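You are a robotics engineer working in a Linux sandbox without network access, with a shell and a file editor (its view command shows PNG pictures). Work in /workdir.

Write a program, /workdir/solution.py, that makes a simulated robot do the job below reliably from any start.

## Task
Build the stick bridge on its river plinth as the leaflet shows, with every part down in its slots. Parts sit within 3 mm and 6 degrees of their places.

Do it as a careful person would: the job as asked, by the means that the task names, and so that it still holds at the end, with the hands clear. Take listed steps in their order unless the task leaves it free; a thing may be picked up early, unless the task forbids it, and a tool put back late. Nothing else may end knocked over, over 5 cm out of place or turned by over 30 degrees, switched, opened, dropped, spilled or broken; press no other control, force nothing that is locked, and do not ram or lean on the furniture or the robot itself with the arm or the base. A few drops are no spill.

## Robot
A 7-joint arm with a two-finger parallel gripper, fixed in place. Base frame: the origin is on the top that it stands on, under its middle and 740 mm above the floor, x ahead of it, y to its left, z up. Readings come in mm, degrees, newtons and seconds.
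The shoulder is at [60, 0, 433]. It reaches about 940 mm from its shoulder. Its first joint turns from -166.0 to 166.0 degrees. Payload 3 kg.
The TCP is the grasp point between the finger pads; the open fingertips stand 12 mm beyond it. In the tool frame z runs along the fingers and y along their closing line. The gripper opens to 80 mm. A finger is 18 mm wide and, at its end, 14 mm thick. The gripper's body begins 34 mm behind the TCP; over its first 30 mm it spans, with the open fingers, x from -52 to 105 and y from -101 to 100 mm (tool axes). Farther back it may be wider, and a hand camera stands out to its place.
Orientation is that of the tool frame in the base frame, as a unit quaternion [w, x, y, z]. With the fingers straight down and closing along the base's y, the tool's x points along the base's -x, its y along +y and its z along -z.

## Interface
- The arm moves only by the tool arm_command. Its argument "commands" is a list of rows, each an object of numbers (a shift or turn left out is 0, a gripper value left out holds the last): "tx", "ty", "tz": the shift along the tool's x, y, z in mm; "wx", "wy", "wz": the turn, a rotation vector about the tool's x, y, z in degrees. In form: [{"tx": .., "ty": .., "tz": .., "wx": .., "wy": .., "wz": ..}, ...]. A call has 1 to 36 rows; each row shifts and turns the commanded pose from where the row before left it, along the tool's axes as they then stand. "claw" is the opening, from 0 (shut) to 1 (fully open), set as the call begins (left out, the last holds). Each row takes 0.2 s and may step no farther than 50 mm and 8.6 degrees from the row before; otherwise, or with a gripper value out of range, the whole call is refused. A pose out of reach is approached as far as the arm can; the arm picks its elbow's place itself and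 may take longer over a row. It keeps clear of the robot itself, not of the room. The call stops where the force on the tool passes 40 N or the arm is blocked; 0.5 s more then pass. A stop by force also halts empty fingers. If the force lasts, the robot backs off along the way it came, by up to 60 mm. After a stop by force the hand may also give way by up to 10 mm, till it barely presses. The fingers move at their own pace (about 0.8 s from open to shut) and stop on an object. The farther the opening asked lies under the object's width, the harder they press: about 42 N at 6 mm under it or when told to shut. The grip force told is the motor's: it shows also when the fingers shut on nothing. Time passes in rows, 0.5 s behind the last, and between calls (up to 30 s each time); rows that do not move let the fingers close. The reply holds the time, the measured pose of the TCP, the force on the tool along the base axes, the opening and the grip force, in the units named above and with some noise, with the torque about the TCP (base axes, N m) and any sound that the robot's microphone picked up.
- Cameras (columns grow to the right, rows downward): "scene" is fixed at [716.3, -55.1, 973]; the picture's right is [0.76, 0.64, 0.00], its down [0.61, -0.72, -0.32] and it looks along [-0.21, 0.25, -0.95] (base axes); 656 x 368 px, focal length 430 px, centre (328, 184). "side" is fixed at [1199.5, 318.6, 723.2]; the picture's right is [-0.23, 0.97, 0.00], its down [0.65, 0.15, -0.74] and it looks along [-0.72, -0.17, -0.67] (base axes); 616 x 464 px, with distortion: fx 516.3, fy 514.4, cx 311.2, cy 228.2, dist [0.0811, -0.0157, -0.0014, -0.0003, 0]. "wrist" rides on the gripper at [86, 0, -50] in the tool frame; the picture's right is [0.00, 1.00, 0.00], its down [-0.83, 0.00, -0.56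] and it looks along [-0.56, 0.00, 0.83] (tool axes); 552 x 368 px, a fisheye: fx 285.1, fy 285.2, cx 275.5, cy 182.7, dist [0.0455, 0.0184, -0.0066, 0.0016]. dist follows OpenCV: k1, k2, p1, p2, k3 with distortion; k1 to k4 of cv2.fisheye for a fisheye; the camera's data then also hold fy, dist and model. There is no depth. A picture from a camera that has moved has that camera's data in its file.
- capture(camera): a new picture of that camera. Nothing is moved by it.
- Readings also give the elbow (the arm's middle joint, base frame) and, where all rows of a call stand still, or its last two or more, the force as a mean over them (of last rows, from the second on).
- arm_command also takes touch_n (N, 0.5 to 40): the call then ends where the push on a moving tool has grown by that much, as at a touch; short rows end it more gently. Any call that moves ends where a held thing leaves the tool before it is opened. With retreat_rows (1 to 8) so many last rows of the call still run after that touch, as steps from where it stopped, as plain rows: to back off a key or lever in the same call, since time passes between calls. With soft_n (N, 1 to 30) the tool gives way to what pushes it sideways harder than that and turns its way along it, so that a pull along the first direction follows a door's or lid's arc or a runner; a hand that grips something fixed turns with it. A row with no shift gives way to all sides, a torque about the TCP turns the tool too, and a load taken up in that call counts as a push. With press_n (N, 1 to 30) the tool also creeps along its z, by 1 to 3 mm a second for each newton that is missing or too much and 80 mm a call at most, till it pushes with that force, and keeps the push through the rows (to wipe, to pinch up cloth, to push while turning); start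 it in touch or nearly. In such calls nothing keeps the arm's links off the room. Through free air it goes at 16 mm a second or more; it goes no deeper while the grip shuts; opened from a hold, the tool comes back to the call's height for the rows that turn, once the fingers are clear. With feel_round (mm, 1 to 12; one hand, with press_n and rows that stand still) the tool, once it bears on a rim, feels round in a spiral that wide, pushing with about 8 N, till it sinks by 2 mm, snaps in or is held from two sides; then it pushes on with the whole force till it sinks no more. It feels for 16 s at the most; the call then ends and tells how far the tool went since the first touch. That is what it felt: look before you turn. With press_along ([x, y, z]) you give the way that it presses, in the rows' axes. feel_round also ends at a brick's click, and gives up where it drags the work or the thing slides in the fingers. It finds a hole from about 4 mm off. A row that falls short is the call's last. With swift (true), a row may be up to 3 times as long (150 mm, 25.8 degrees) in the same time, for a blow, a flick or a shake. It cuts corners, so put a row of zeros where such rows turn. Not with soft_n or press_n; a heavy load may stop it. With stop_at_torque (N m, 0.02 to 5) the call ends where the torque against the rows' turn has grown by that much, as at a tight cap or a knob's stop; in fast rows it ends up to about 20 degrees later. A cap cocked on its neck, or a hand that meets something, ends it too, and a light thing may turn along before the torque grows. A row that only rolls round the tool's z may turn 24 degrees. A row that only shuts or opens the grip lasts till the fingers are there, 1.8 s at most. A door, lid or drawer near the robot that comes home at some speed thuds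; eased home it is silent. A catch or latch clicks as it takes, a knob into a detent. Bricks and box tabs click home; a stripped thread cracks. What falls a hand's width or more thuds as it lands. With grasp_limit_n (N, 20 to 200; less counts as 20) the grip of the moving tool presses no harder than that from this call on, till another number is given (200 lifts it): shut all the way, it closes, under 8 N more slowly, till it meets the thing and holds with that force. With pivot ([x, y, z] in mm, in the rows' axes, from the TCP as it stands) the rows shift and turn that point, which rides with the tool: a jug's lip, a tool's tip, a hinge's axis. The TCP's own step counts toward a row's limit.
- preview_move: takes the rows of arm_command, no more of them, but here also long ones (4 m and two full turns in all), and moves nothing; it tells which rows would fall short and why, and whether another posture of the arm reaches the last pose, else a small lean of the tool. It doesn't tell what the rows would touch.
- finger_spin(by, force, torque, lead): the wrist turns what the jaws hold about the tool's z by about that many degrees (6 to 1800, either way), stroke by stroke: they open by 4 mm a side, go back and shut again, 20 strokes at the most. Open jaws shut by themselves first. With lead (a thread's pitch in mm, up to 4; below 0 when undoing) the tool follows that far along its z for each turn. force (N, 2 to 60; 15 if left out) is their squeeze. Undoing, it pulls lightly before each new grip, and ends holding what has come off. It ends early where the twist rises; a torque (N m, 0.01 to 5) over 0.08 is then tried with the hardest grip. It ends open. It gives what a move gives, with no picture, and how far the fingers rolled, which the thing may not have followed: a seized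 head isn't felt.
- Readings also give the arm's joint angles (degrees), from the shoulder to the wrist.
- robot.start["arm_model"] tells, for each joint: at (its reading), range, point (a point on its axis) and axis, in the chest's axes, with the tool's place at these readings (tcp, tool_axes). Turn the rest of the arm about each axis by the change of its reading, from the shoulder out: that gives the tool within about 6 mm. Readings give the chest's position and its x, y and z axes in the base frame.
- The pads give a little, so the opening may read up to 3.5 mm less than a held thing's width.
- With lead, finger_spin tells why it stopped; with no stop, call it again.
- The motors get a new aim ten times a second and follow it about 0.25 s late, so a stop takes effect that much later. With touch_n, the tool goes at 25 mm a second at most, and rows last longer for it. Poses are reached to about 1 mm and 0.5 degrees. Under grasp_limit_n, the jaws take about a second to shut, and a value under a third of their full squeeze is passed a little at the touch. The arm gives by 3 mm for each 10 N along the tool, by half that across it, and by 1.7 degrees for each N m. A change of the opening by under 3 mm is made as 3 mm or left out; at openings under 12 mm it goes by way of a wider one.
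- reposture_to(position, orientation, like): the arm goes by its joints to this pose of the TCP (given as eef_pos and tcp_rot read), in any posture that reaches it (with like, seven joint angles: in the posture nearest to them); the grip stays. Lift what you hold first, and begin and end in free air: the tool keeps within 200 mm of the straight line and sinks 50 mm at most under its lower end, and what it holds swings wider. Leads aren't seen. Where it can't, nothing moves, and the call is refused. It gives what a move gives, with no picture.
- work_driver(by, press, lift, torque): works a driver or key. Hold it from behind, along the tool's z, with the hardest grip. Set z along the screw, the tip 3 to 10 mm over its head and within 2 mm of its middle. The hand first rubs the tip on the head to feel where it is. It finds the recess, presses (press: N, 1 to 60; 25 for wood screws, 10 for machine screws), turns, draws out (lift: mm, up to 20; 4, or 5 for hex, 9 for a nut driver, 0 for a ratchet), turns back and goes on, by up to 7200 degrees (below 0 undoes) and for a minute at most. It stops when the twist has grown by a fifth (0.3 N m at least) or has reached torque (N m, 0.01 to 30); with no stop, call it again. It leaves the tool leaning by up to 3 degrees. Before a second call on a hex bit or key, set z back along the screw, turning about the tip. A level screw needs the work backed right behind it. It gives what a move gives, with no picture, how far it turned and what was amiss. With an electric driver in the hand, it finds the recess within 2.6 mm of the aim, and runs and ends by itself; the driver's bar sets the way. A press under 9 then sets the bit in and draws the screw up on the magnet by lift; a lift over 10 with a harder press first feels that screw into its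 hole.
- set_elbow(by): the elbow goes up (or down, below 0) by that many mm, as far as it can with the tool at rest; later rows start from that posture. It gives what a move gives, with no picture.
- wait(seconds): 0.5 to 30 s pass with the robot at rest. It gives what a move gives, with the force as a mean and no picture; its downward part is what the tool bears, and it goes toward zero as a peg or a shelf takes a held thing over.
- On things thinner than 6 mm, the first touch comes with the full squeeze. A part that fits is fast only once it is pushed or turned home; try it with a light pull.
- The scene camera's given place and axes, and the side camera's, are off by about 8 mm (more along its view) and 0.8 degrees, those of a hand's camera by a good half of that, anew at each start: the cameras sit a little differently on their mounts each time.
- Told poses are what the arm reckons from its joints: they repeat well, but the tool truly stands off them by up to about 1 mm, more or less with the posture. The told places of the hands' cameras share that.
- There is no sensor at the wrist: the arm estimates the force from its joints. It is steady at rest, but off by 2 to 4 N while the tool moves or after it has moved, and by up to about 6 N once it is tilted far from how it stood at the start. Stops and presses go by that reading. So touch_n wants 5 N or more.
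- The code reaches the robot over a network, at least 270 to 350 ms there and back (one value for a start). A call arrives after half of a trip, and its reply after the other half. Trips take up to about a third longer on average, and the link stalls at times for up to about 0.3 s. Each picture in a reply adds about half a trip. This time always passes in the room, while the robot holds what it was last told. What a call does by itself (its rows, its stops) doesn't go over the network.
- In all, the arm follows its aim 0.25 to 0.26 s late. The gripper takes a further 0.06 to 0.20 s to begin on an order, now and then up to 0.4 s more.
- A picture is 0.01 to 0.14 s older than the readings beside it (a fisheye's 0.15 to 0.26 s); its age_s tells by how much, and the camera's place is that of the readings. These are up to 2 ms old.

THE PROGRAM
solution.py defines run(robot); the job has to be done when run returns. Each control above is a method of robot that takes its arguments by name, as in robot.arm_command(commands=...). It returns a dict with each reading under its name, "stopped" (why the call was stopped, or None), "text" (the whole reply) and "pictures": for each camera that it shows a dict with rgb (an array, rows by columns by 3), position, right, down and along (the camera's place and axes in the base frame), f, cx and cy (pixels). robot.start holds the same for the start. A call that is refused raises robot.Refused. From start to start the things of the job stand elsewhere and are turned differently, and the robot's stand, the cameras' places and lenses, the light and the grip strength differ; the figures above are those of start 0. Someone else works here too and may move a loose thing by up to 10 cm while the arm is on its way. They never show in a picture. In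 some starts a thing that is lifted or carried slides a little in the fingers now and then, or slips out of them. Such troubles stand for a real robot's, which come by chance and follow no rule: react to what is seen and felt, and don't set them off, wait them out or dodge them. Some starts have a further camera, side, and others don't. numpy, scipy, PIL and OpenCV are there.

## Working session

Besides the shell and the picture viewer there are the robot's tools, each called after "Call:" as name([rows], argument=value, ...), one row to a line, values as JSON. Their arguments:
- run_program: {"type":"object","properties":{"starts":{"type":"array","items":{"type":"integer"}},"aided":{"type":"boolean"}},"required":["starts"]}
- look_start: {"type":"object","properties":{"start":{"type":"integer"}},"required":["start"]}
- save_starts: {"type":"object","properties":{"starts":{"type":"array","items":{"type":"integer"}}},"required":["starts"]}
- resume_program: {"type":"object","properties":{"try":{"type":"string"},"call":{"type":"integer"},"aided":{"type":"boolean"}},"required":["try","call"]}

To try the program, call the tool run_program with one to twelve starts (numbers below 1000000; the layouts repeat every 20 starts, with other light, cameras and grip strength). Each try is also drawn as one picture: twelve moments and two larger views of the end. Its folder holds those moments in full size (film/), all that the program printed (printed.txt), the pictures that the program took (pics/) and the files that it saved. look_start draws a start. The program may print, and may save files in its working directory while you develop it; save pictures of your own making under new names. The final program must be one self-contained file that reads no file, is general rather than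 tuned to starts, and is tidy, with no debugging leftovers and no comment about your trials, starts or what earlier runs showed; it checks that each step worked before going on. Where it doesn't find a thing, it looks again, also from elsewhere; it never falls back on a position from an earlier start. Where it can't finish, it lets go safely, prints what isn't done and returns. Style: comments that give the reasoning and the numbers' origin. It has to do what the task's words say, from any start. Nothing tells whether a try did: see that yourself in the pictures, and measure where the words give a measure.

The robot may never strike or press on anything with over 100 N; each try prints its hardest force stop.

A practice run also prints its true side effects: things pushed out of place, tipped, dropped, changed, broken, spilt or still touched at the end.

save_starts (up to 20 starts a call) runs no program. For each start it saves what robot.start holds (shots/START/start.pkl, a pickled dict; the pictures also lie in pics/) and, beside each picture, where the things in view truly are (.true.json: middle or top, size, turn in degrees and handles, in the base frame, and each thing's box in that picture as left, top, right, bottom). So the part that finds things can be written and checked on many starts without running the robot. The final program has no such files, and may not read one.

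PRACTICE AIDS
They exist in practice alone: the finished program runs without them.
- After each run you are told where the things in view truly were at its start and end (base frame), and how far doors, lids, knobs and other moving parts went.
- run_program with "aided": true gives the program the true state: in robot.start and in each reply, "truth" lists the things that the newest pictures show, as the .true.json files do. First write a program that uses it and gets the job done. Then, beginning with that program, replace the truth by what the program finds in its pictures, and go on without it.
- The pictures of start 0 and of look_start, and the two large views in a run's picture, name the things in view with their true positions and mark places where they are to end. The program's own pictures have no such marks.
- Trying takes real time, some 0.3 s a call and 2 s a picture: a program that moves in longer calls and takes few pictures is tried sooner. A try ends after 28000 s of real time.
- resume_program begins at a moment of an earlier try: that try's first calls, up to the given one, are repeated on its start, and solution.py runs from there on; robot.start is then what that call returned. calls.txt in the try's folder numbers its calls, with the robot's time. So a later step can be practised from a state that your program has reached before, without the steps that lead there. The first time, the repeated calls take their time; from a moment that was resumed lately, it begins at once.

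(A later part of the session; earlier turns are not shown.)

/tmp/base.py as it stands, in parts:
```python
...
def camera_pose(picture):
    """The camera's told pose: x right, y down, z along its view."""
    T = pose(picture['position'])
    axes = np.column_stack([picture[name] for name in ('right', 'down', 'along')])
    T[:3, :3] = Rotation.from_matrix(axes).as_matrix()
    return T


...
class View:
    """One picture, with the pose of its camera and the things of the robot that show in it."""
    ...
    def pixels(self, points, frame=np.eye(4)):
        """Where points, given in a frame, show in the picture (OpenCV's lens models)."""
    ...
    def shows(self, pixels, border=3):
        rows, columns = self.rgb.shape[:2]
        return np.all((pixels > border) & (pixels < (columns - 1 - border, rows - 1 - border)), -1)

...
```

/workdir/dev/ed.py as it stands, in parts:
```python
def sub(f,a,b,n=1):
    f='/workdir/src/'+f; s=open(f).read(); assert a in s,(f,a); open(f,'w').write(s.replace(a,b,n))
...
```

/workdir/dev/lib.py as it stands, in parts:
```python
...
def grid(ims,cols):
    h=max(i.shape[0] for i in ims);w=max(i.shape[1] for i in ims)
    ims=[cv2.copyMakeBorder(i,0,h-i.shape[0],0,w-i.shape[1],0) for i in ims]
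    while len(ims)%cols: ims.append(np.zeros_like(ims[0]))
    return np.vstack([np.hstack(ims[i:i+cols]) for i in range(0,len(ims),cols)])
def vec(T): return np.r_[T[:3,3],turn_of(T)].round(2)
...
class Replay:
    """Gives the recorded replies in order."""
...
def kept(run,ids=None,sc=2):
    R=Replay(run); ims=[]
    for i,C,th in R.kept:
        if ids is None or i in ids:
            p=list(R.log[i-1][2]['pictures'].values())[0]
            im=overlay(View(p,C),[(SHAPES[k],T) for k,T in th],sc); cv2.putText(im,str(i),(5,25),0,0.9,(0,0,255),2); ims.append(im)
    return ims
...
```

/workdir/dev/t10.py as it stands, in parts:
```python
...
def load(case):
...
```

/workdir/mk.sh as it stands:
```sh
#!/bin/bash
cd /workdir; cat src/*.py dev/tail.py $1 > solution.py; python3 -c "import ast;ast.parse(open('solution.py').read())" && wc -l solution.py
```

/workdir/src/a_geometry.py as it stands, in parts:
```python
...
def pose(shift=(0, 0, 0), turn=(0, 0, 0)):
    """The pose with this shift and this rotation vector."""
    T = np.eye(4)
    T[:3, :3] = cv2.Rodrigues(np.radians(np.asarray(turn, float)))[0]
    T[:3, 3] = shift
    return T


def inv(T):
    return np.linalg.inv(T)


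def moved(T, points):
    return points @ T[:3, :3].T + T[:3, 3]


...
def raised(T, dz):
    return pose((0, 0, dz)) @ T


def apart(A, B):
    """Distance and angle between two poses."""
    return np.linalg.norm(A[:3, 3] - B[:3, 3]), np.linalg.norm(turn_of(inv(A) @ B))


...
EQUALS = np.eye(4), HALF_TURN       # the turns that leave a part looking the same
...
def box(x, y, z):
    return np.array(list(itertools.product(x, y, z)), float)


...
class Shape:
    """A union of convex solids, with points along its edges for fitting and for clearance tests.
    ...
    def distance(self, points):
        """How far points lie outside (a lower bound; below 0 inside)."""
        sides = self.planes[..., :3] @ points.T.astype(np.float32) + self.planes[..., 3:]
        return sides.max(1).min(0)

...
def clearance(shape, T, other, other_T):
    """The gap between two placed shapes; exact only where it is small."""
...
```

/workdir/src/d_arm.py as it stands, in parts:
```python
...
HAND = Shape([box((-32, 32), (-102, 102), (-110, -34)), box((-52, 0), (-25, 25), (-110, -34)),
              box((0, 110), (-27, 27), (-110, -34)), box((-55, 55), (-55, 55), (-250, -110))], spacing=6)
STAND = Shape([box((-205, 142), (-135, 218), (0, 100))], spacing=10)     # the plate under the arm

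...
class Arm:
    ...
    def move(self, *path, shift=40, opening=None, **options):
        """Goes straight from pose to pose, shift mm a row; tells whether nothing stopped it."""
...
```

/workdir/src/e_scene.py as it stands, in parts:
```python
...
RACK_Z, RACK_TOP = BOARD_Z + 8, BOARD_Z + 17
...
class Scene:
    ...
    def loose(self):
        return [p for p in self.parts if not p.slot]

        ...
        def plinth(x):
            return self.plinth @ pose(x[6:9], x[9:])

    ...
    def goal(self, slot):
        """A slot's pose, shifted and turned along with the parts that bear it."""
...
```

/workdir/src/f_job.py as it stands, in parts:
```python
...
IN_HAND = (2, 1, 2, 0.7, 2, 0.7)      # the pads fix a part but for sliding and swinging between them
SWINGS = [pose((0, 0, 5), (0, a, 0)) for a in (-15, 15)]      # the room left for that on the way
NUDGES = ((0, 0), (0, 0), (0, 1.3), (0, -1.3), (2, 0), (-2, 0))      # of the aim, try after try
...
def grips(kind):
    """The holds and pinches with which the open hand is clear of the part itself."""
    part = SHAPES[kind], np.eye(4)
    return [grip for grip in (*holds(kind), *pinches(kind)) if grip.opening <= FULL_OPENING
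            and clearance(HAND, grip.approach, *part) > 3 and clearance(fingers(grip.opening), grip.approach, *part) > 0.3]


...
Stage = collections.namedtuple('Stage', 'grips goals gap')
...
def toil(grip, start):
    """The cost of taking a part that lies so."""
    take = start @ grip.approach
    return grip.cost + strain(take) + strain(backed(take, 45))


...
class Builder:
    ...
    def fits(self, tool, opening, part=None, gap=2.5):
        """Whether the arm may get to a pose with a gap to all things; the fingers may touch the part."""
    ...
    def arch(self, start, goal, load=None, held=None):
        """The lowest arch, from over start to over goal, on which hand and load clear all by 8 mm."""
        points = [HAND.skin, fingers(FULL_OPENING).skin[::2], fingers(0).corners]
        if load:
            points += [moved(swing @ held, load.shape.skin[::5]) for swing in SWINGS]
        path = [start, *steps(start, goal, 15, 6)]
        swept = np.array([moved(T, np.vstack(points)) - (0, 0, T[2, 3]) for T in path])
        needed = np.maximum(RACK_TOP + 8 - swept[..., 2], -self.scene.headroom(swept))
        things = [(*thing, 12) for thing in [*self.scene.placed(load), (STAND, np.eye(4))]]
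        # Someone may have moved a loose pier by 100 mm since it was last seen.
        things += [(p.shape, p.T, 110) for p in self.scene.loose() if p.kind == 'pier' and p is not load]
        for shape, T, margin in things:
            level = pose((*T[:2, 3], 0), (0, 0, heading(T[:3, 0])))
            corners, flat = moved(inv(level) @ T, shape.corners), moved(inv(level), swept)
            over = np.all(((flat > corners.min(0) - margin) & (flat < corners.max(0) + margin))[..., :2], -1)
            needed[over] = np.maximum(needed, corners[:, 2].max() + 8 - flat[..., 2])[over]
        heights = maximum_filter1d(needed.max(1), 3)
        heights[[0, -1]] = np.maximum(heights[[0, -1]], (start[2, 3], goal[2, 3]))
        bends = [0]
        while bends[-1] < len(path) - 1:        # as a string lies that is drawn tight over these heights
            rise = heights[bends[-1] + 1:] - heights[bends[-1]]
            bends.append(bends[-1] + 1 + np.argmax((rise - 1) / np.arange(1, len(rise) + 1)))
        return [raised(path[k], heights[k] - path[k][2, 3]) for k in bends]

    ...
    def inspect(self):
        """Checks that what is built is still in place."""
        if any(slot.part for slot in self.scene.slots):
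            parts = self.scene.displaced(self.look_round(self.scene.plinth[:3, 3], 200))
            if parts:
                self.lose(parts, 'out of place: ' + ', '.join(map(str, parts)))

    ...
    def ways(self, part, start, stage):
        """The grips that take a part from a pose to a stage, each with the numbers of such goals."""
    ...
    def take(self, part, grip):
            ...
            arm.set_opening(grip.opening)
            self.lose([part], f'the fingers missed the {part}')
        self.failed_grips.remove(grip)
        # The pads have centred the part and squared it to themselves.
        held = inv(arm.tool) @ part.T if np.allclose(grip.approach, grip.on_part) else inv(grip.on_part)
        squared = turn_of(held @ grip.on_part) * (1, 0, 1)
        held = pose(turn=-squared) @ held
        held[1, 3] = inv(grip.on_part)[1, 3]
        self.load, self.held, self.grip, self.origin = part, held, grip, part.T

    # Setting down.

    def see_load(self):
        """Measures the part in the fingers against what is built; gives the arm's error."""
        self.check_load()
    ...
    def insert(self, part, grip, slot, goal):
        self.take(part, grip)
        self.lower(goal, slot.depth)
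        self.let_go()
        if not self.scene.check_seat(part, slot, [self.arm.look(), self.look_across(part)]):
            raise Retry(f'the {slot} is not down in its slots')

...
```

```bash
cd /workdir && cat src/b_vision.py
```

```text
# --------------------------------------------------------------------------------------- pictures

def camera_pose(picture):
    """The camera's told pose: x right, y down, z along its view."""
    T = pose(picture['position'])
    axes = np.column_stack([picture[name] for name in ('right', 'down', 'along')])
    T[:3, :3] = Rotation.from_matrix(axes).as_matrix()
    return T


def sample(image, pixels):
    """The image's values at pixels (any shape, last axis column and row); 0 outside."""
    flat = pixels.reshape(-1, 2).astype(np.float32)
    grid = np.resize(flat, (len(flat) // 1024 + 1, 1024, 2))     # remap limits a side's length
    values = cv2.remap(image, grid, None, cv2.INTER_LINEAR)
    return values.reshape(-1, *image.shape[2:])[:len(flat)].reshape(pixels.shape[:-1] + image.shape[2:])


def ramp(value, low, high):
    return np.clip((value - low) / (high - low), 0, 1)


def colours(rgb):
    """How surely each pixel shows each of the kit's materials (0 to 1).

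    Ratios of the channels hardly change with the light. In the logarithms of red/green and
    green/blue, grey is near (0.05, 0.05), the board (0.5, 0.2), the woods (0.1, 0.3) to (0.55, 0.85)
    and the ties (0.2, 0.9); only the plinth's blue and green have less red than green.
    """
    r, g, b = cv2.split(np.log(rgb + 12))
    red, yellow = r - g, g - b
    paint = ramp(-red, 0.03, 0.1)
    bleached = ramp(rgb[..., 1], 238, 248) * ramp(yellow, 0.03, 0.06)     # a deck in full light
    wood = np.maximum(ramp(yellow - red / 3, 0.11, 0.18), bleached) * (1 - paint)
    return {'paint': paint, 'wood': wood, 'yellow': ramp(yellow - 1.5 * red, 0.25, 0.45) * wood,
            'board': ramp(red, 0.25, 0.35) * (1 - wood)}


class View:
    """One picture, with the pose of its camera and the things of the robot that show in it."""

    def __init__(self, picture, camera, tool=None, blockers=()):
        self.picture, self.camera, self.tool, self.blockers = picture, camera, tool, list(blockers)
        self.rgb = cv2.GaussianBlur(picture['rgb'].astype(np.float32), (0, 0), 0.7)
        # Edges of colour count for more than edges of brightness, which shadows and grain make too.
        r, g, b = cv2.split(self.rgb)
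        self.tones = cv2.merge([(r + g + b) / 3, 1.2 * (r - g), 1.5 * (g - b)])
        self.slopes = {}
        self.colours = colours(self.rgb)

    def pixels(self, points, frame=np.eye(4)):
        """Where points, given in a frame, show in the picture (OpenCV's lens models)."""
        x, y, z = np.moveaxis(moved(inv(self.camera) @ frame, points), -1, 0)
        p, k = self.picture, self.picture.get('dist', np.zeros(5))
        if p.get('model') == 'fisheye':
            r = np.hypot(x, y) + 1e-9
            angle = np.minimum(np.arctan2(r, z), 1.5)
            scale = angle * np.polyval([*k[::-1], 1], angle ** 2) / r
        else:
            z = np.maximum(z, 1)
            r2 = np.minimum((x * x + y * y) / (z * z), 1)
            scale = (1 + r2 * (k[0] + r2 * k[1])) / z
        return np.stack([p['f'] * x * scale + p['cx'], p.get('fy', p['f']) * y * scale + p['cy']], -1)

    def shows(self, pixels, border=3):
        rows, columns = self.rgb.shape[:2]
        return np.all((pixels > border) & (pixels < (columns - 1 - border, rows - 1 - border)), -1)

    def hidden(self, points, frame, others):
        """Whether any of the placed shapes, or the hand, hides each point."""
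        eye, hidden = self.camera[:3, 3], np.zeros(len(points), bool)
        points = moved(frame, points)
        rays = unit(points - eye)
        for shape, T in [*others, *self.blockers]:
            to_middle = moved(T, shape.middle) - eye
            near = ~hidden & (np.linalg.norm(np.cross(rays, to_middle), axis=1) < shape.radius)
            if near.any():
                into = inv(T)
                hidden[near] = shape.hides(moved(into, eye), moved(into, points[near]))
        return hidden

    def uncovered(self, placed):
        """A mask of the pixels that show neither the hand nor any of the placed shapes."""
        mask = np.ones(self.rgb.shape[:2], np.uint8)
        for shape, T in [*placed, *self.blockers]:
            for outline in shape.outlines:
                ahead = moved(inv(self.camera) @ T, outline)[:, 2] > 5
                if ahead.sum() > 2:
                    pixels = self.pixels(outline[ahead], T).round().astype(np.int32)
                    cv2.fillConvexPoly(mask, cv2.convexHull(pixels), 0)
        return cv2.erode(mask, np.ones((7, 7), np.uint8), borderValue=0)

    def filled(self, shape, T, colour, others):
        """For each of a shape's inner points that is in view, whether the picture has this colour."""
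        pixels = self.pixels(shape.inner, T)
        return sample(self.colours[colour], pixels)[self.shows(pixels) & ~self.hidden(shape.inner, T, others)]

    def edges(self, shape, T, placed):
        """A shape's edge points that no placed shape hides, and the edges' directions there."""
        sight = unit(moved(inv(T), self.camera[:3, 3]) - shape.points)
        one, other = (np.sum(n * sight, 1) for n in np.split(shape.normals, 2, axis=1))
        outline = (one > 0) != (other > 0)
        # A face that is seen nearly edge-on is too thin a stripe to have two edges.
        crease = shape.sharp & (np.minimum(one, other) > 0.2)
        crosswise = np.abs(np.sum(shape.tangents * sight, 1)) < 0.95
        use = np.flatnonzero((outline | crease) & crosswise & self.shows(self.pixels(shape.points, T)))
        lifted = shape.points[use] + 0.15 * unit(shape.normals[use, :3] + shape.normals[use, 3:])
        use = use[~self.hidden(lifted, T, placed)]
        return shape.points[use], shape.tangents[use]

    def across(self, points, tangents, T):
        """Pixels of edge points, with the unit vectors across their edges."""
        at = self.pixels(points, T)
        along = unit(self.pixels(points + 0.2 * tangents, T) - at)
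        return at, along[..., ::-1] * (1, -1)

    def zoom(self, points, T):
        """Pixels to the mm at each point."""
        return self.picture['f'] / np.linalg.norm(moved(T, points) - self.camera[:3, 3], axis=1)

    def match(self, at, normal, reach):
        """How far across each edge the picture's own edge lies, and how clear that is (0 to 1)."""
        most = np.ceil(np.max(reach)) + 8
        steps = np.arange(-most, most + 0.1, 0.5)
        lines = at[:, None] + steps[:, None] * normal[:, None]
        along = (normal[:, ::-1] * (1, -1))[:, None]
        profile = sum(sample(self.tones, lines + k * along) for k in (-1.2, 0, 1.2)) / 3
        slope = np.linalg.norm(profile[:, 2:] - profile[:, :-2], axis=2)
        slope *= self.shows(lines[:, 1:-1], 1) / (30 + profile[:, 12:-12, 0].mean(1, keepdims=True))
        before, here, after, steps = slope[:, 11:-13], slope[:, 12:-12], slope[:, 13:-11], steps[13:-13]
        # Grain and stacked sticks make rows of edges; a part's own edge has a quiet side.
        busy = cv2.dilate(slope, np.ones((1, 9)))
        strength = np.maximum(here - np.minimum(busy[:, 4:-20], busy[:, 20:-4]), 0)
        merit = ((here >= before) & (here > after)) * np.minimum(strength, 0.25) ** 0.7 \
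            * np.exp(-(steps / np.reshape(reach, (-1, 1))) ** 2)
        pick = np.arange(len(at)), merit.argmax(1)
        before, here, after = before[pick], here[pick], after[pick]
        fine = np.clip(0.5 * (before - after) / (before - 2 * here + after - 1e-9), -1, 1)
        return steps[pick[1]] + 0.5 * fine, ramp(strength[pick], 0.01, 0.06) * (merit[pick] > 0)

    def edginess(self, at, normal, blur):
        """How much the picture has an edge of this direction near each pixel (0 to 1)."""
        if blur not in self.slopes:
            light = 30 + cv2.GaussianBlur(self.tones[..., 0], (0, 0), 3)
            dx, dy = (cv2.Sobel(self.tones, -1, k, 1 - k) / 8 / light[..., None] for k in (1, 0))
            # With its angle doubled, an edge's direction can be averaged whichever side is lighter.
            field = cv2.merge([np.sum(dx * dx - dy * dy, 2), np.sum(2 * dx * dy, 2)])
            size = np.linalg.norm(field, axis=2, keepdims=True) + 1e-9
            field *= np.clip((np.sqrt(size) - 0.015) / 0.12, 0, 1) / size
            self.slopes[blur] = cv2.GaussianBlur(field, (0, 0), blur)
        field = sample(self.slopes[blur], at)
        x, y = normal[..., 0], normal[..., 1]
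        return np.maximum(field[..., 0] * (x * x - y * y) + field[..., 1] * 2 * x * y, 0)


ROUNDS = ((2, 4), (1, 3), (0.5, 2), (0.4, 1.5))      # an edge is sought within so many mm or pixels


def adjust(group, views, place, spread, others, rounds=ROUNDS):
    """Fits the edges of a rigid group of placed shapes to pictures.

    place(x, view) is the motion of the group for the unknowns x, and spread is how far each unknown
    may be expected to lie from 0. Gives x, and the share of the edges that were found in place.
    """
    spread = np.asarray(spread, float)
    x, share = np.zeros(len(spread)), 0.0
    nudges = np.eye(len(x)) * 0.01
    for mm, pixels in rounds:
        found = []
        for view in views:
            motion, nudged = place(x, view), [place(x + d, view) for d in nudges]
            placed = [(shape, motion @ T) for shape, T in group]
            for shape, T in group:
                points, tangents = view.edges(shape, motion @ T, [*placed, *others])
                if len(points):
                    at, normal = view.across(points, tangents, motion @ T)
                    zoom = view.zoom(points, motion @ T)
                    reach = np.maximum(pixels, mm * zoom)
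                    found.append(np.column_stack(
                        [*view.match(at, normal, reach), reach, np.maximum(1, MODEL_ERROR * zoom),
                         *(np.sum((view.pixels(points, M @ T) - at) * normal, 1) / 0.01 for M in nudged)]))
        if sum(map(len, found)) < 20:
            return x, 0.0
        found = np.vstack(found)
        (miss, clear, reach, play), slope = found[:, :4].T, found[:, 4:]
        step = np.zeros(len(x))
        for scale in np.geomspace(1, 0.3, 5):       # sheds wrong matches by degrees
            weight = clear / play ** 2 / (1 + ((miss - slope @ step) / (scale * reach)) ** 2) ** 2
            step = np.linalg.solve(slope.T @ (weight[:, None] * slope) + np.diag(spread ** -2),
                                   slope.T @ (weight * miss) - x / spread ** 2)
        x = x + step
        share = np.mean(clear * np.exp(-((miss - slope @ step) / play) ** 2 / 2))
    return x, share


def fit_group(group, frame, views, others, spread, rounds=ROUNDS):
    """The motion that fits a group; spread is for shifts and turns along the frame's axes."""
    back = inv(frame)

    def place(x, view=None):
        return frame @ pose(x[:3], x[3:]) @ back

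    x, share = adjust(group, views, place, spread, others, rounds)
    return place(x), share


def fit(shape, T, views, others, spread, frame=None):
    """A shape's pose near T; spread is about its middle along the base axes, or in a given frame."""
    frame = pose(moved(T, shape.middle)) if frame is None else frame
    motion, share = fit_group([(shape, T)], frame, views, others, spread)
    return motion @ T, share


def ranked(shape, poses, views, others, step):
    """Poses that lie step mm apart near the first one, those that meet most edges first."""
    poses = np.array(poses)
    turns, score = poses[:, :3, :3].transpose(0, 2, 1), np.zeros(len(poses))
    for view in views:
        points, tangents = view.edges(shape, poses[0], [(shape, poses[0]), *others])
        if len(points):
            every = len(points) // 150 + 1
            blur = max(1, round(step * np.median(view.zoom(points, poses[0])) / 2))
            points, tangents = points[::every], tangents[::every]
            at, normal = view.across(points @ turns + poses[:, None, :3, 3], tangents @ turns, np.eye(4))
            score += every * view.edginess(at, normal, blur).sum(1)
    return poses[np.argsort(-score)]


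def best_fit(shape, poses, step, views, others, spread, frame=None):
    """The best fit from the first pose and from the likeliest others, and its share of edges.

    Wood grain and the joints between sticks are edges too, so one fit alone may lock on to them.
    The first pose is the expected one: a fit from another must be clearly better.
    """
    starts = [poses[0]]
    for T in ranked(shape, poses, views, others, step)[:300]:
        if len(starts) < 7 and all(np.abs(moved(T - old, shape.corners)).max() > 2 * step for old in starts):
            starts.append(T)
    fits = [fit(shape, T, views, others, spread, frame) for T in starts]
    T, _ = max(fits, key=lambda found: found[1] + 0.03 * (found is fits[0]))
    return fit(shape, T, views, others, spread, frame)
```

```bash
cd /workdir/dev && cat > /tmp/st.py <<'EOF'
import sys; sys.path.insert(0,'/workdir/dev')
from lib import *
R=Replay('030_start247')
ims=[]
for i,(n,k,r) in enumerate(R.log):
    if n=='capture' and i<45 and 'wrist' in r['pictures']:
        p=r['pictures']['wrist']; v=View(p,camera_pose(p))
        px=v.pixels(np.array([[142,150,0.],[142,218,0]]))
        if v.shows(px).any(): print(i+1, px.round(), camera_pose(p)[:3,3].round())
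p=R.start['pictures']['scene']; v=View(p,camera_pose(p))
im=cv2.resize(p['rgb'][...,::-1],None,fx=2,fy=2,interpolation=cv2.INTER_CUBIC)
for a in v.pixels(STAND.skin): cv2.circle(im,tuple((a*2).astype(int)),1,(0,255,0),-1)
cv2.imwrite('/tmp/a.png',im)
EOF
python3 /tmp/st.py; grep -n "tie" /workdir/runs/030_start247/debug.txt | head -30
```

```text
3 [[451. 234.]
 [423. 256.]] [542. 228. 409.]
5 [[502. 245.]
 [462. 269.]] [541. 220. 220.]
15 [[113. 100.]
 [144.  42.]] [293. 231. 275.]
34 [[581. 196.]
 [547. 222.]] [565. 366. 219.]
37 [[255. 360.]
 [229. 350.]] [554. 552. 220.]
2:[19]   candidate tie 0.96 [ 292.8  -110.63   -0.3    -0.1    -0.07   90.03] 0.75 1.00
3:[19]   candidate tie 0.96 [293.16  19.69  -0.59  -0.13   0.02  90.09] 0.72 1.00
4:[19]   candidate tie 0.93 [343.02 -45.64  -0.5   -0.08   0.02  89.81] 0.75 1.00
12:[19] parts tie at (188, 148, 19) tie at (280, 55, 19) tie at (199, 66, 19) deck at (236, 205, 27) deck at (338, 102, 26) pier at (381, 369, 18) pier at (296, 284, 18) pier at (467, 454, 19) truss at (597, 456, 27) truss at (644, 503, 27)
122:[205] TAKE tie at (280, 55, 19) [   0.      0.     17.69   -0.   -160.     -0.  ] [0. 0. 0.]
126:[219]   in hand tie [ 0.32  0.07  0.25 -0.01 -0.87 -0.17] 0.91
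129:[225]   in hand tie [ 0.37  0.03 -0.48 -0.02  0.15 -0.03] 0.92
133:[230]   placed tie at (0, 0, 88) of the plinth [-0.02  0.78  0.47  2.81  0.22 -0.1 ] 0.94 0.92
135:[233] TAKE tie at (188, 148, 19) [  10.      0.     17.39   -0.   -150.     -0.  ] [ 15.    -0.   -25.98]
139:[243] SLIDE tie [ 3.95 -0.14  4.05  0.2  -9.4  -0.28] 0.97
141:[245]   in hand tie [ 0.34  0.1  -1.14  0.02  0.83 -0.02] 0.99
147:[253]   in hand tie [-0.06  0.1   0.2  -0.09  0.22  0.13] 0.98
151:[258] UNSEATED tie at (-57, 0, 88) of the plinth [ 0.68  0.58  3.58  0.12 -0.08 -0.36] 3.66 0.87
152:[258] RETRY the tie at (-57, 0, 88) of the plinth is not down in its slots
159:[271]   inspected tie at (0, 0, 88) of the plinth [ 0.77  2.08 -0.08  0.15 -0.01 -0.68] 0.18
160:[271] RETRY out of place: deck at (513, 316, 53), tie at (473, 276, 108)
161:[284]   refreshed tie at (514, 316, 111) [-0.23  0.36 -0.11 -0.03 -0.01  0.18] 0.74
167:[284] HUNT tie [-24.23   0.85  93.37  -1.68  -1.62  89.87] 0.72
174:[297]   refreshed tie at (514, 317, 111) [ 0.23 -0.02 -0.08 -0.09 -0.01 -0.23] 0.74
175:[297]   refreshed tie at (491, 293, 113) [ 0.13 -0.15  0.19  0.05 -0.01 -0.05] 0.77
182:[310]   refreshed tie at (514, 317, 111) [-0.   -0.08  0.04 -0.06  0.23 -0.17] 0.71
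183:[310]   refreshed tie at (491, 292, 113) [-0.03  0.12 -0.05 -0.    0.1  -0.21] 0.67
196:[336]   refreshed tie at (514, 317, 111) [-0.29 -0.21 -0.13 -0.14  0.07  0.32] 0.73
197:[336]   refreshed tie at (491, 292, 113) [-0.01 -0.12 -0.23  0.04  0.    0.31] 0.70
212:[362]   refreshed tie at (514, 317, 111) [ 0.11  0.13  0.19 -0.01 -0.17  0.  ] 0.68
213:[362]   refreshed tie at (491, 292, 113) [-0.19 -0.07  0.14 -0.05 -0.12 -0.17] 0.74
```

View /tmp/a.png

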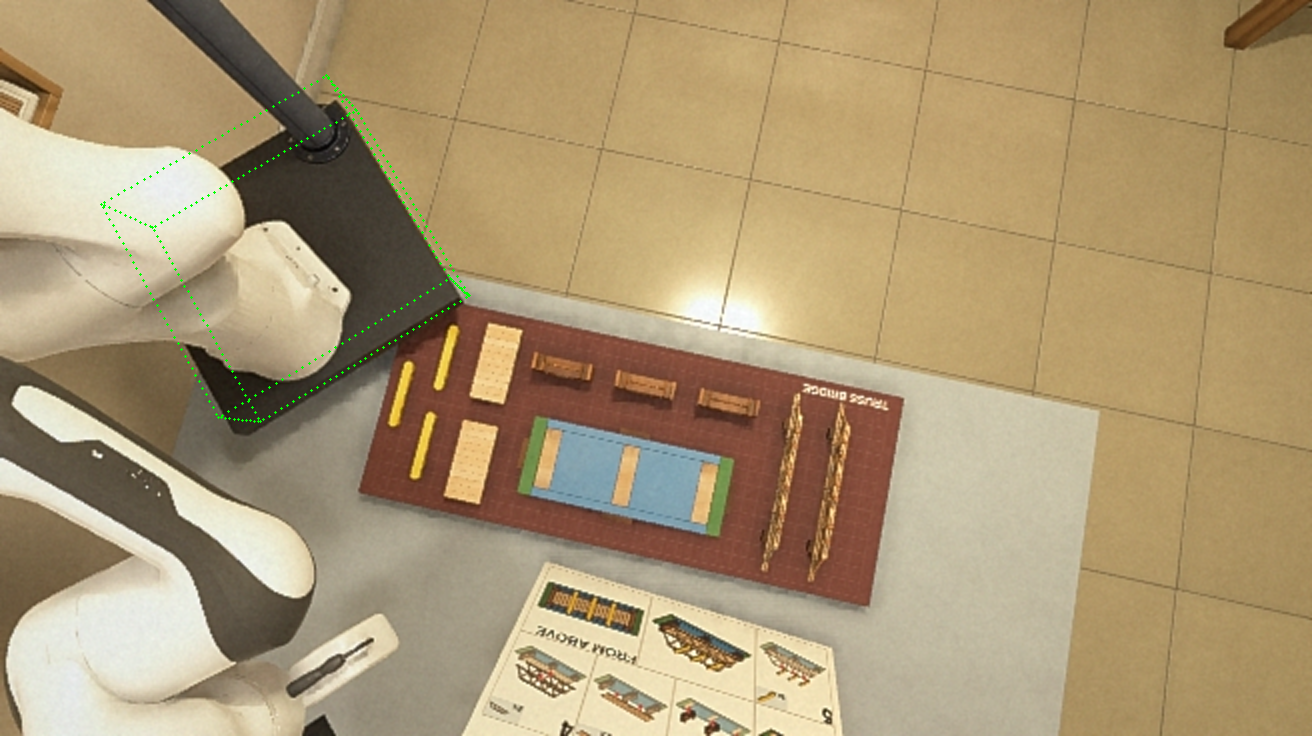

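```bash
cd /workdir/dev && cat > /tmp/st.py <<'EOF'
import sys; sys.path.insert(0,'/workdir/dev')
from lib import *
R=Replay('030_start247')
i0,C,_=R.kept[0]
p0=R.log[i0-1][2]['pictures']['wrist']
corr=inv(camera_pose(p0))@C
print(vec(corr))
ims=[]
for i in (15,235,236,237):
    n,k,r=R.log[i-1]
    if n!='capture': continue
    p=r['pictures']['wrist']; v=View(p,camera_pose(p)@corr)
    im=cv2.resize(np.clip((p['rgb'][...,::-1]/255.)**0.5*255,0,255).astype(np.uint8),None,fx=2,fy=2,interpolation=cv2.INTER_CUBIC)
    for x,z,col in ((142,19,(0,255,0)),(142,100,(255,255,0))):
        for a in v.pixels(np.array([[x,y,z] for y in range(-135,219,8)],float)): cv2.circle(im,tuple((a*2).astype(int)),1,col,-1)
    for a in v.pixels(np.array([[142,218,z] for z in range(0,101,5)]+[[x,218,100] for x in range(-200,142,8)],float)): cv2.circle(im,tuple((a*2).astype(int)),1,(0,0,255),-1)
    ims.append(im); print(i,v.camera[:3,3])
cv2.imwrite('/tmp/a.png',grid(ims,1))
EOF
python3 /tmp/st.py
```

```text
[ 1.93 -4.77  3.19 -0.53  0.02 -0.22]
15 [292.36266319 235.33256253 271.10664285]
236 [144.3454797  157.12572099 163.04698469]
```

View /tmp/a.png

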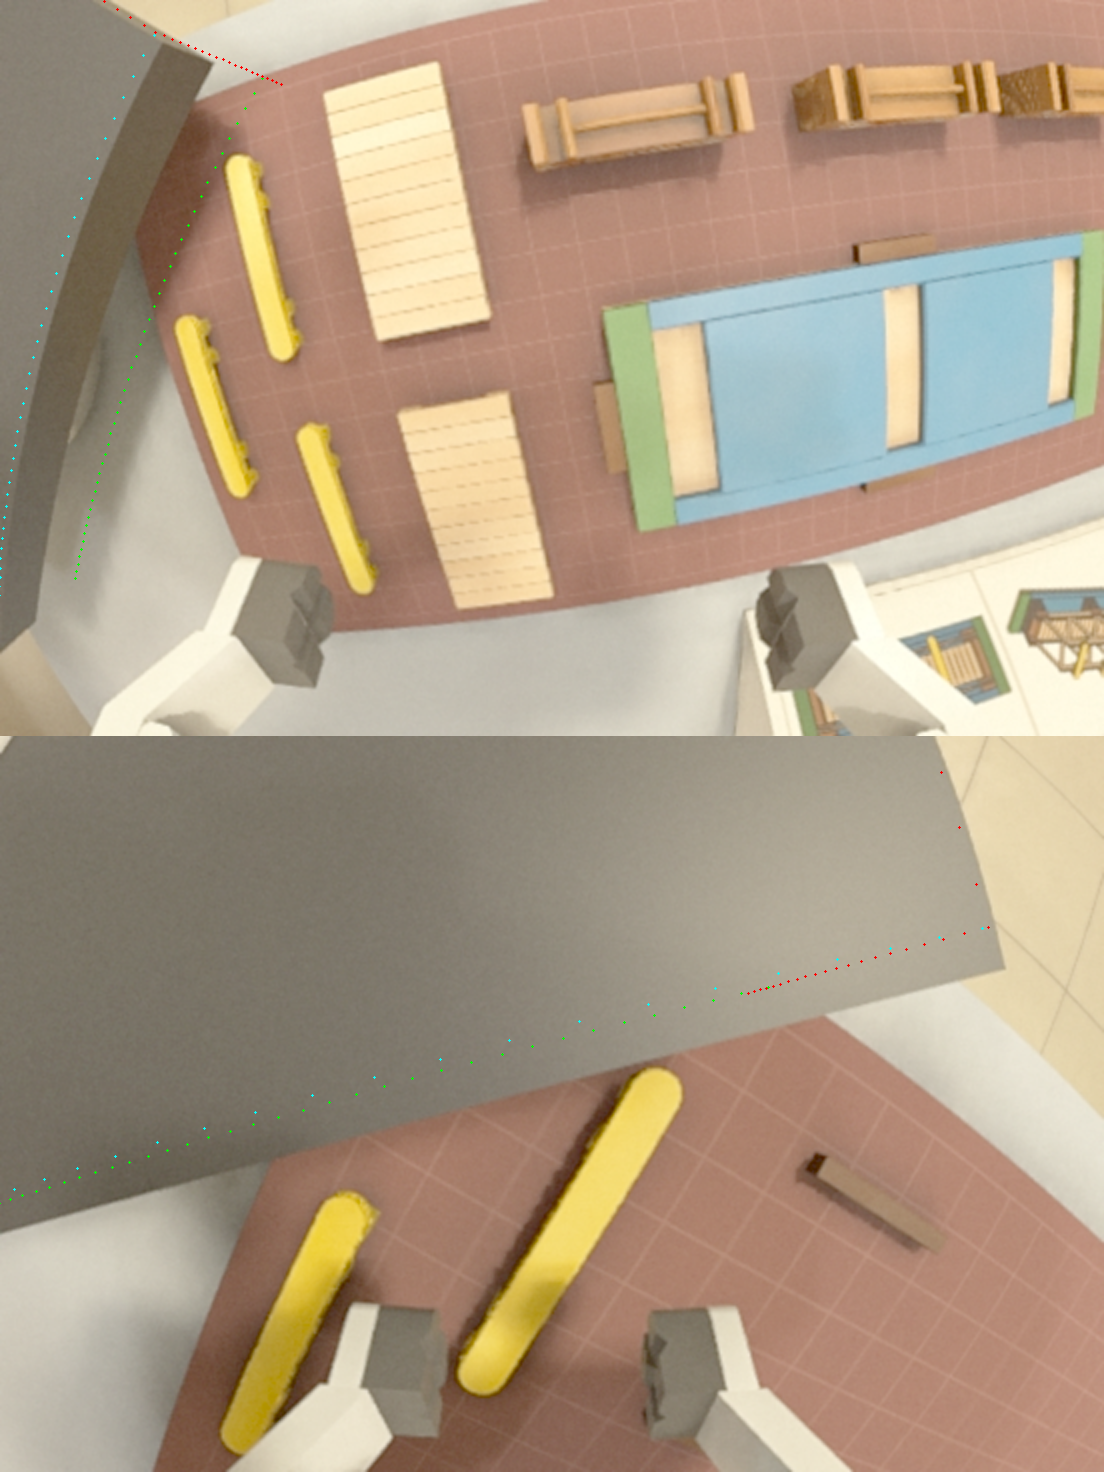

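```bash
cd /workdir/dev && cat > /tmp/st2.py <<'EOF'
import sys; sys.path.insert(0,'/workdir/dev')
from lib import *
R=Replay('030_start247')
i0,C,_=R.kept[0]
corr=inv(camera_pose(R.log[i0-1][2]['pictures']['wrist']))@C
V={i:View(R.log[i-1][2]['pictures']['wrist'],camera_pose(R.log[i-1][2]['pictures']['wrist'])@corr) for i in (15,236)}
def res(x):
    return np.r_[V[15].pixels(x[None,:3])[0]-np.array([164,43])/2, V[236].pixels(x[None,:3])[0]-np.array([1004,968-736])/2, V[15].pixels(np.array([[x[0],x[1],x[3]]]))[0]-np.array([213,63])/2]
r=least_squares(res,[145,218,100,75]); print(r.x,r.fun)
# the same in other starts
ims=[]
for run in ('026_start203','026_start208','026_start210','029_start227','029_start235','030_start242'):
    R=Replay(run); i0,C,_=R.kept[0]
    corr=inv(camera_pose(R.log[i0-1][2]['pictures']['wrist']))@C
    best=None
    for i,(n,k,rr) in enumerate(R.log):
        if n=='capture' and 'wrist' in rr['pictures']:
            p=rr['pictures']['wrist']; v=View(p,camera_pose(p)@corr)
            pts=np.array([[r.x[0],y,r.x[2]] for y in range(-135,219,8)],float)
            s=v.shows(v.pixels(pts),20).sum()*(v.camera[0,3]>200)
            if best is None or s>best[0]: best=(s,v)
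    v=best[1]
    im=np.clip((v.picture['rgb'][...,::-1]/255.)**0.5*255,0,255).astype(np.uint8).copy()
    for z,col in ((r.x[2],(0,255,0)),(r.x[3],(0,0,255))):
        for a in v.pixels(np.array([[r.x[0],y,z] for y in np.linspace(-135,r.x[1],40)],float)): cv2.circle(im,tuple(a.round().astype(int)),1,col,-1)
    ims.append(im)
cv2.imwrite('/tmp/a.png',grid(ims,2))
EOF
python3 /tmp/st2.py
```

```text
[147.77062086 216.8304123  102.22276522  68.49647892] [-1.50726744 -1.28562001 -0.57064217  0.73663268  0.3711421  -0.92684363]
```

View /tmp/a.png

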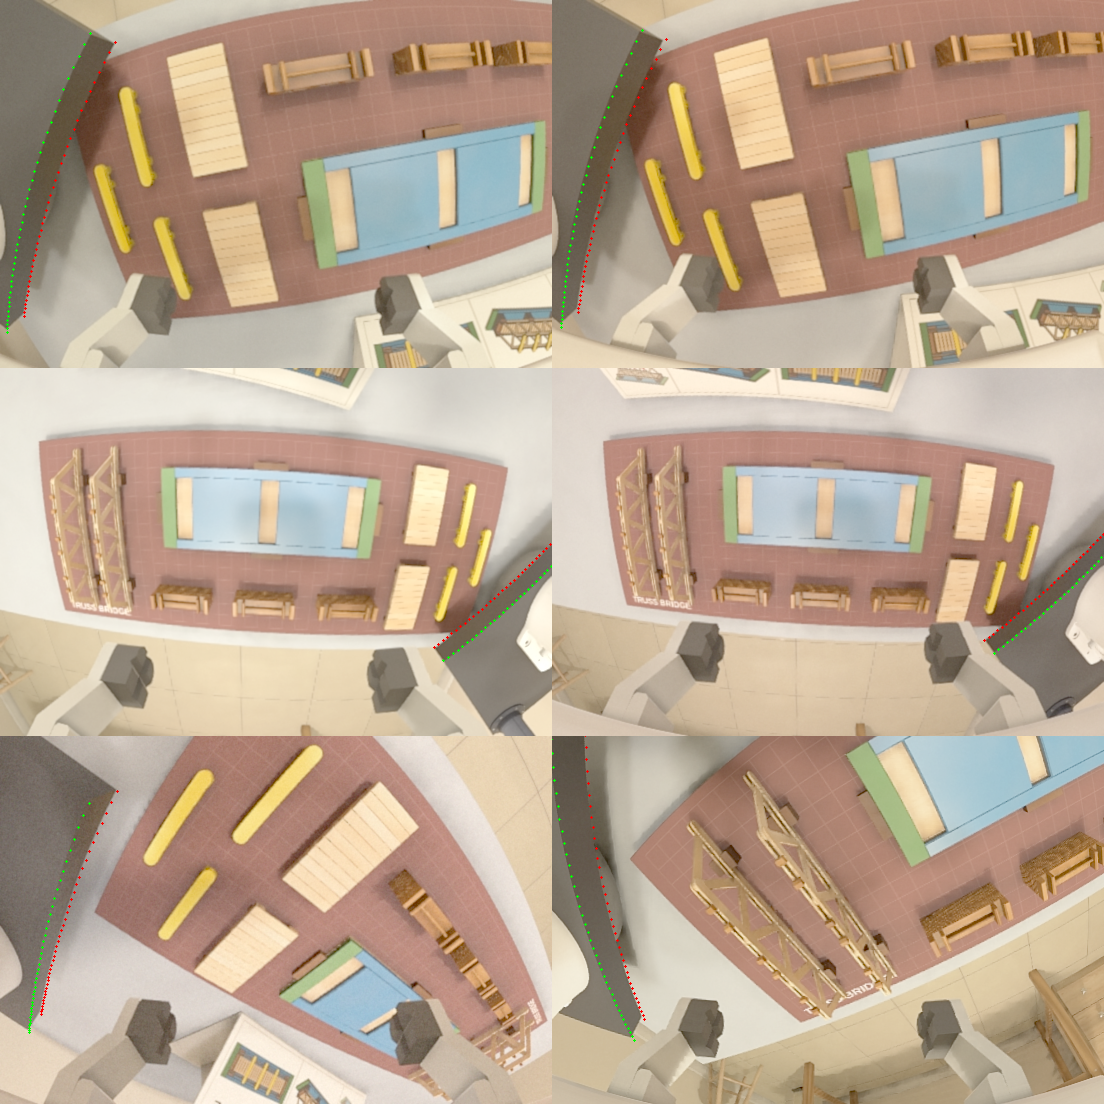

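```bash
cd /workdir/dev && cp -r ../src ../bak/src_034 && cat > /tmp/e.py <<'EOF'
import sys; sys.path.insert(0,'/workdir/dev')
from ed import *
import inspect; print(inspect.getsource(sub))
EOF
python3 /tmp/e.py; cat t14.py
```

```text
def sub(f,a,b,n=1):
    f='/workdir/src/'+f; s=open(f).read(); assert a in s,(f,a); open(f,'w').write(s.replace(a,b,n))

"""The grips that geometry alone picks over a whole job."""
from t10 import *
def reach(tool):
    back = tool[:3, 3] - 207 * tool[:3, 2] - SHOULDER
    return round(np.linalg.norm(back - 88 * unit(back - (back @ tool[:3, 2]) * tool[:3, 2])))
for n in sys.argv[1:]:
    B,c=load(n); sc=B.scene; B.straighten=lambda:None; out=[]
    def insert(part,grip,slot,goal):
        t=part.T@grip.approach
        last=Stage([g for g in grips(slot.kind) if g.final], [(goal @ same,) * 2 for same in EQUALS], 2.5)
        count=len({g for g,k in B.ways(part,part.T,last)})
        if grip.cost>=1 or count<12: print(' ',part,'cost',grip.cost,vec(grip.on_part)[[0,3,4,5]].round(),'twist',round(apart(grip.on_part,grip.approach)[1]),'reach',reach(t),reach(backed(t,45)),'roll',round(roll_of(t)),'options',count)
        part.T=goal; part.slot=slot; slot.part=part
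    B.insert=insert; print(n)
    for s in sc.slots:
        if not s.part: B.work_on(s)
```

```bash
cd /workdir/dev && cat > /tmp/e.py <<'EOF'
import sys; sys.path.insert(0,'/workdir/dev')
from ed import *
sub('d_arm.py',"STAND = Shape([box((-205, 142), (-135, 218), (0, 100))], spacing=10)     # the plate under the arm",
"# The robot's own stand: a plate that overhangs the table from 69 mm up.\nSTAND = Shape([box((-205, 148), (-135, 218), (0, 102))], spacing=10)")
sub('f_job.py',"SWINGS = [pose((0, 0, 5), (0, a, 0)) for a in (-15, 15)]      # the room left for that on the way",
"SWINGS = [pose((0, 0, 5), (0, a, 0)) for a in (-20, 20)]      # the room left for that on the way\nBERTH = 12          # on the way; the arm cuts corners, for it follows its aim late")
sub('f_job.py','''on which hand and load clear all by 8 mm."""''','''on which hand and load give all a berth."""''')
sub('f_job.py',"np.maximum(RACK_TOP + 8 - swept","np.maximum(RACK_TOP + BERTH - swept")
sub('f_job.py',"things = [(*thing, 12) for thing","things = [(*thing, BERTH) for thing")
sub('f_job.py',"corners[:, 2].max() + 8 - flat","corners[:, 2].max() + BERTH - flat")
sub('f_job.py',"""        self.load, self.held, self.grip, self.origin = part, held, grip, part.T
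""","""        self.load, self.held, self.grip, self.origin = part, held, grip, part.T
        # Turned so, it may reach under the edge of the stand, and must come out before it can rise.
        under = 6 - STAND.distance(moved(arm.tool @ held, part.shape.skin)).min()
        if under > 0:
            arm.move(raised(arm.tool, 16), pose((under, 0, 16)) @ arm.tool, shift=8)
""")
EOF
python3 /tmp/e.py; cd /workdir; ./mk.sh; cd dev; python3 t14.py s_029_start{222,227,226,229,231,235}
```

```text
1677 solution.py
s_029_start222
  pier at (488, 77, 19) cost 18 [ 33.   0. 180.   0.] twist 0 reach 410 394 roll -12 options 4
  truss at (312, 27, 28) cost 10 [-28.   0. 170.   0.] twist 0 reach 248 228 roll 89 options 16
  tie at (674, 475, 18) cost 40 [   0.   -0. -170.   -0.] twist 15 reach 704 693 roll 67 options 124
  tie at (766, 384, 18) cost 60 [   0.   -0. -150.   -0.] twist 15 reach 707 694 roll 77 options 39
  tie at (756, 464, 18) cost 126 [  10.   -0. -150.   -0.] twist 45 reach 715 701 roll 101 options 3
s_029_start227
  pier at (466, 454, 18) cost 18 [ -33. -180.    0.    0.] twist 0 reach 579 567 roll -48 options 6
  deck at (235, 205, 25) cost 6 [ 15.   0. 180.   0.] twist 0 reach 265 234 roll -136 options 19
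  tie at (281, 55, 18) cost 20 [   0.   -0. -160.   -0.] twist 0 reach 258 230 roll -104 options 108
  tie at (189, 147, 18) cost 100 [   0.   -0. -140.   -0.] twist 30 reach 282 254 roll -109 options 2
  tie at (199, 66, 18) cost 76 [  10.   -0. -140.   -0.] twist 15 reach 267 238 roll -97 options 6
s_029_start226
  pier at (400, -241, 19) cost 18 [ 33.   0. 180.   0.] twist 0 reach 393 376 roll -12 options 4
  truss at (239, -151, 27) cost 26 [-30. 177.  -0.  31.] twist 0 reach 258 239 roll -90 options 13
  tie at (812, -221, 19) cost 26 [  10.   -0. -160.   -0.] twist 0 reach 708 696 roll 61 options 79
  tie at (863, -156, 19) cost 100 [   0.   -0. -140.   -0.] twist 30 reach 704 689 roll 86 options 14
s_029_start229
  pier at (391, 300, 19) cost 18 [ 33.   0. 180.   0.] twist 0 reach 416 400 roll 0 options 4
  tie at (371, 712, 19) cost 10 [   0.   -0. -170.   -0.] twist 0 reach 704 693 roll 69 options 138
  tie at (307, 762, 19) cost 60 [   0.   -0. -150.   -0.] twist 15 reach 704 690 roll 78 options 42
s_029_start231
  pier at (441, 300, 19) cost 18 [ 33.   0. 180.   0.] twist 0 reach 449 434 roll 4 options 4
  tie at (423, 712, 19) cost 36 [  10.   -0. -150.   -0.] twist 0 reach 706 693 roll 71 options 54
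  tie at (357, 763, 18) cost 90 [   0.   -0. -150.   -0.] twist 30 reach 704 689 roll 96 options 20
s_029_start235
  tie at (187, 208, 19) cost 76 [-10. 169.  -0.  62.] twist 15 reach 363 343 roll -30 options 1
```

```bash
cd /workdir/dev && cat > /tmp/q.py <<'EOF'
import sys; sys.path.insert(0,'/workdir/dev')
from t10 import *
for case in ('s_029_start227','s_029_start235'):
  for dx in (0,-2,-4,-8):
    B,c=load(case); sc=B.scene
    for s in sc.slots[:7]:
        p=next(p for p in sc.loose() if p.kind==s.kind); p.T=sc.plinth@s.T; p.slot=s; s.part=p
    slot=sc.slots[7]; goal=sc.goal(slot)
    for part in sc.loose():
        if part.T[0,3]>230: continue
        part.T=pose((dx,0,0))@part.T
        others=[p for p in sc.loose() if p is not part]
        for p in others: sc.parts.remove(p)
        last=Stage([g for g in grips('tie') if g.final], [(goal @ same,) * 2 for same in EQUALS], 2.5)
        gs={g for g,k in B.ways(part,part.T,last)}
        non=[g for g in grips('tie') if not g.final and toil(g,part.T)<np.inf and B.fits(part.T@g.approach,g.opening,part)]
        print(case,dx,part,len(gs),len(non),[(vec(g.on_part)[0].round(),round(np.degrees(np.arccos(-g.on_part[2,2]))),round(apart(g.on_part,g.approach)[1]),round(clearance(HAND,part.T@g.approach,STAND,np.eye(4)),1)) for g in list(gs)[:4]])
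        sc.parts+=others
EOF
python3 /tmp/q.py 2>&1 | sed 's/np.float64//g; s/np.float32//g'
```

```text
s_029_start227 0 tie at (199, 66, 18) 6 0 [((10.0), 40, 30, (11.9)), ((-10.0), 40, 30, (6.1)), ((0.0), 40, 30, (8.6)), ((10.0), 30, 45, (4.2))]
s_029_start227 0 tie at (189, 147, 18) 2 4 [((10.0), 40, 30, (8.1)), ((0.0), 40, 30, (4.1))]
s_029_start227 -2 tie at (197, 66, 18) 5 0 [((10.0), 40, 30, (11.9)), ((10.0), 30, 45, (4.2)), ((-10.0), 40, 30, (4.1)), ((0.0), 40, 30, (8.0))]
s_029_start227 -2 tie at (187, 147, 18) 1 3 [((10.0), 40, 30, (7.7))]
s_029_start227 -4 tie at (195, 66, 18) 4 0 [((10.0), 40, 30, (11.7)), ((10.0), 30, 45, (3.5)), ((-10.0), 40, 30, (4.0)), ((0.0), 40, 30, (8.0))]
s_029_start227 -4 tie at (185, 147, 18) 1 3 [((10.0), 40, 30, (5.7))]
s_029_start227 -8 tie at (191, 66, 18) 3 0 [((10.0), 40, 30, (8.0)), ((-10.0), 40, 30, (2.6)), ((0.0), 40, 30, (5.1))]
s_029_start227 -8 tie at (181, 147, 18) 1 1 [((10.0), 40, 30, (4.1))]
Traceback (most recent call last):
  File "/tmp/q.py", line 7, in <module>
    p=next(p for p in sc.loose() if p.kind==s.kind); p.T=sc.plinth@s.T; p.slot=s; s.part=p
StopIteration
```

```bash
cd /workdir/dev && sed -i "s/for case in ('s_029_start227','s_029_start235')/for case in ('s_029_start235',)/; s/        p=next(p for p in sc.loose() if p.kind==s.kind); p.T/        if s.part: continue\n        p=next(p for p in sc.loose() if p.kind==s.kind); p.T/; s/slot=sc.slots\[7\]/slot=next(s for s in sc.slots if not s.part)/" /tmp/q.py; python3 /tmp/q.py 2>&1 | sed 's/np.float64//g; s/np.float32//g'; grep -h "TAKE tie" ../runs/029_start235/debug.txt ../runs/024_start115/debug.txt; grep -h "parts tie" ../runs/0{2[0-9]}_start{235,115,75,55,35}/debug.txt | cut -c1-90
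```

```text
s_029_start235 0 tie at (187, 208, 19) 1 2 [((-10.0), 40, 15, (4.8))]
s_029_start235 -2 tie at (185, 208, 19) 1 2 [((-10.0), 40, 15, (3.8))]
s_029_start235 -4 tie at (183, 208, 19) 0 1 []
s_029_start235 -8 tie at (179, 208, 19) 0 0 []
[189] TAKE tie at (238, 272, 19) [   0.    0.   17. -180.    0.    0.] [0. 0. 0.]
[213] TAKE tie at (237, 143, 19) [  0.     0.    16.64 169.14  -0.    61.56] [-19.28  -0.    22.98]
[241] TAKE tie at (187, 208, 19) [-10.     0.    16.64 169.14  -0.    61.56] [-19.28  -0.    22.98]grep: ../runs/0{2[0-9]}_start235/debug.txt: No such file or directory
grep: ../runs/0{2[0-9]}_start115/debug.txt: No such file or directory
grep: ../runs/0{2[0-9]}_start75/debug.txt: No such file or directory
grep: ../runs/0{2[0-9]}_start55/debug.txt: No such file or directory
grep: ../runs/0{2[0-9]}_start35/debug.txt: No such file or directory
```

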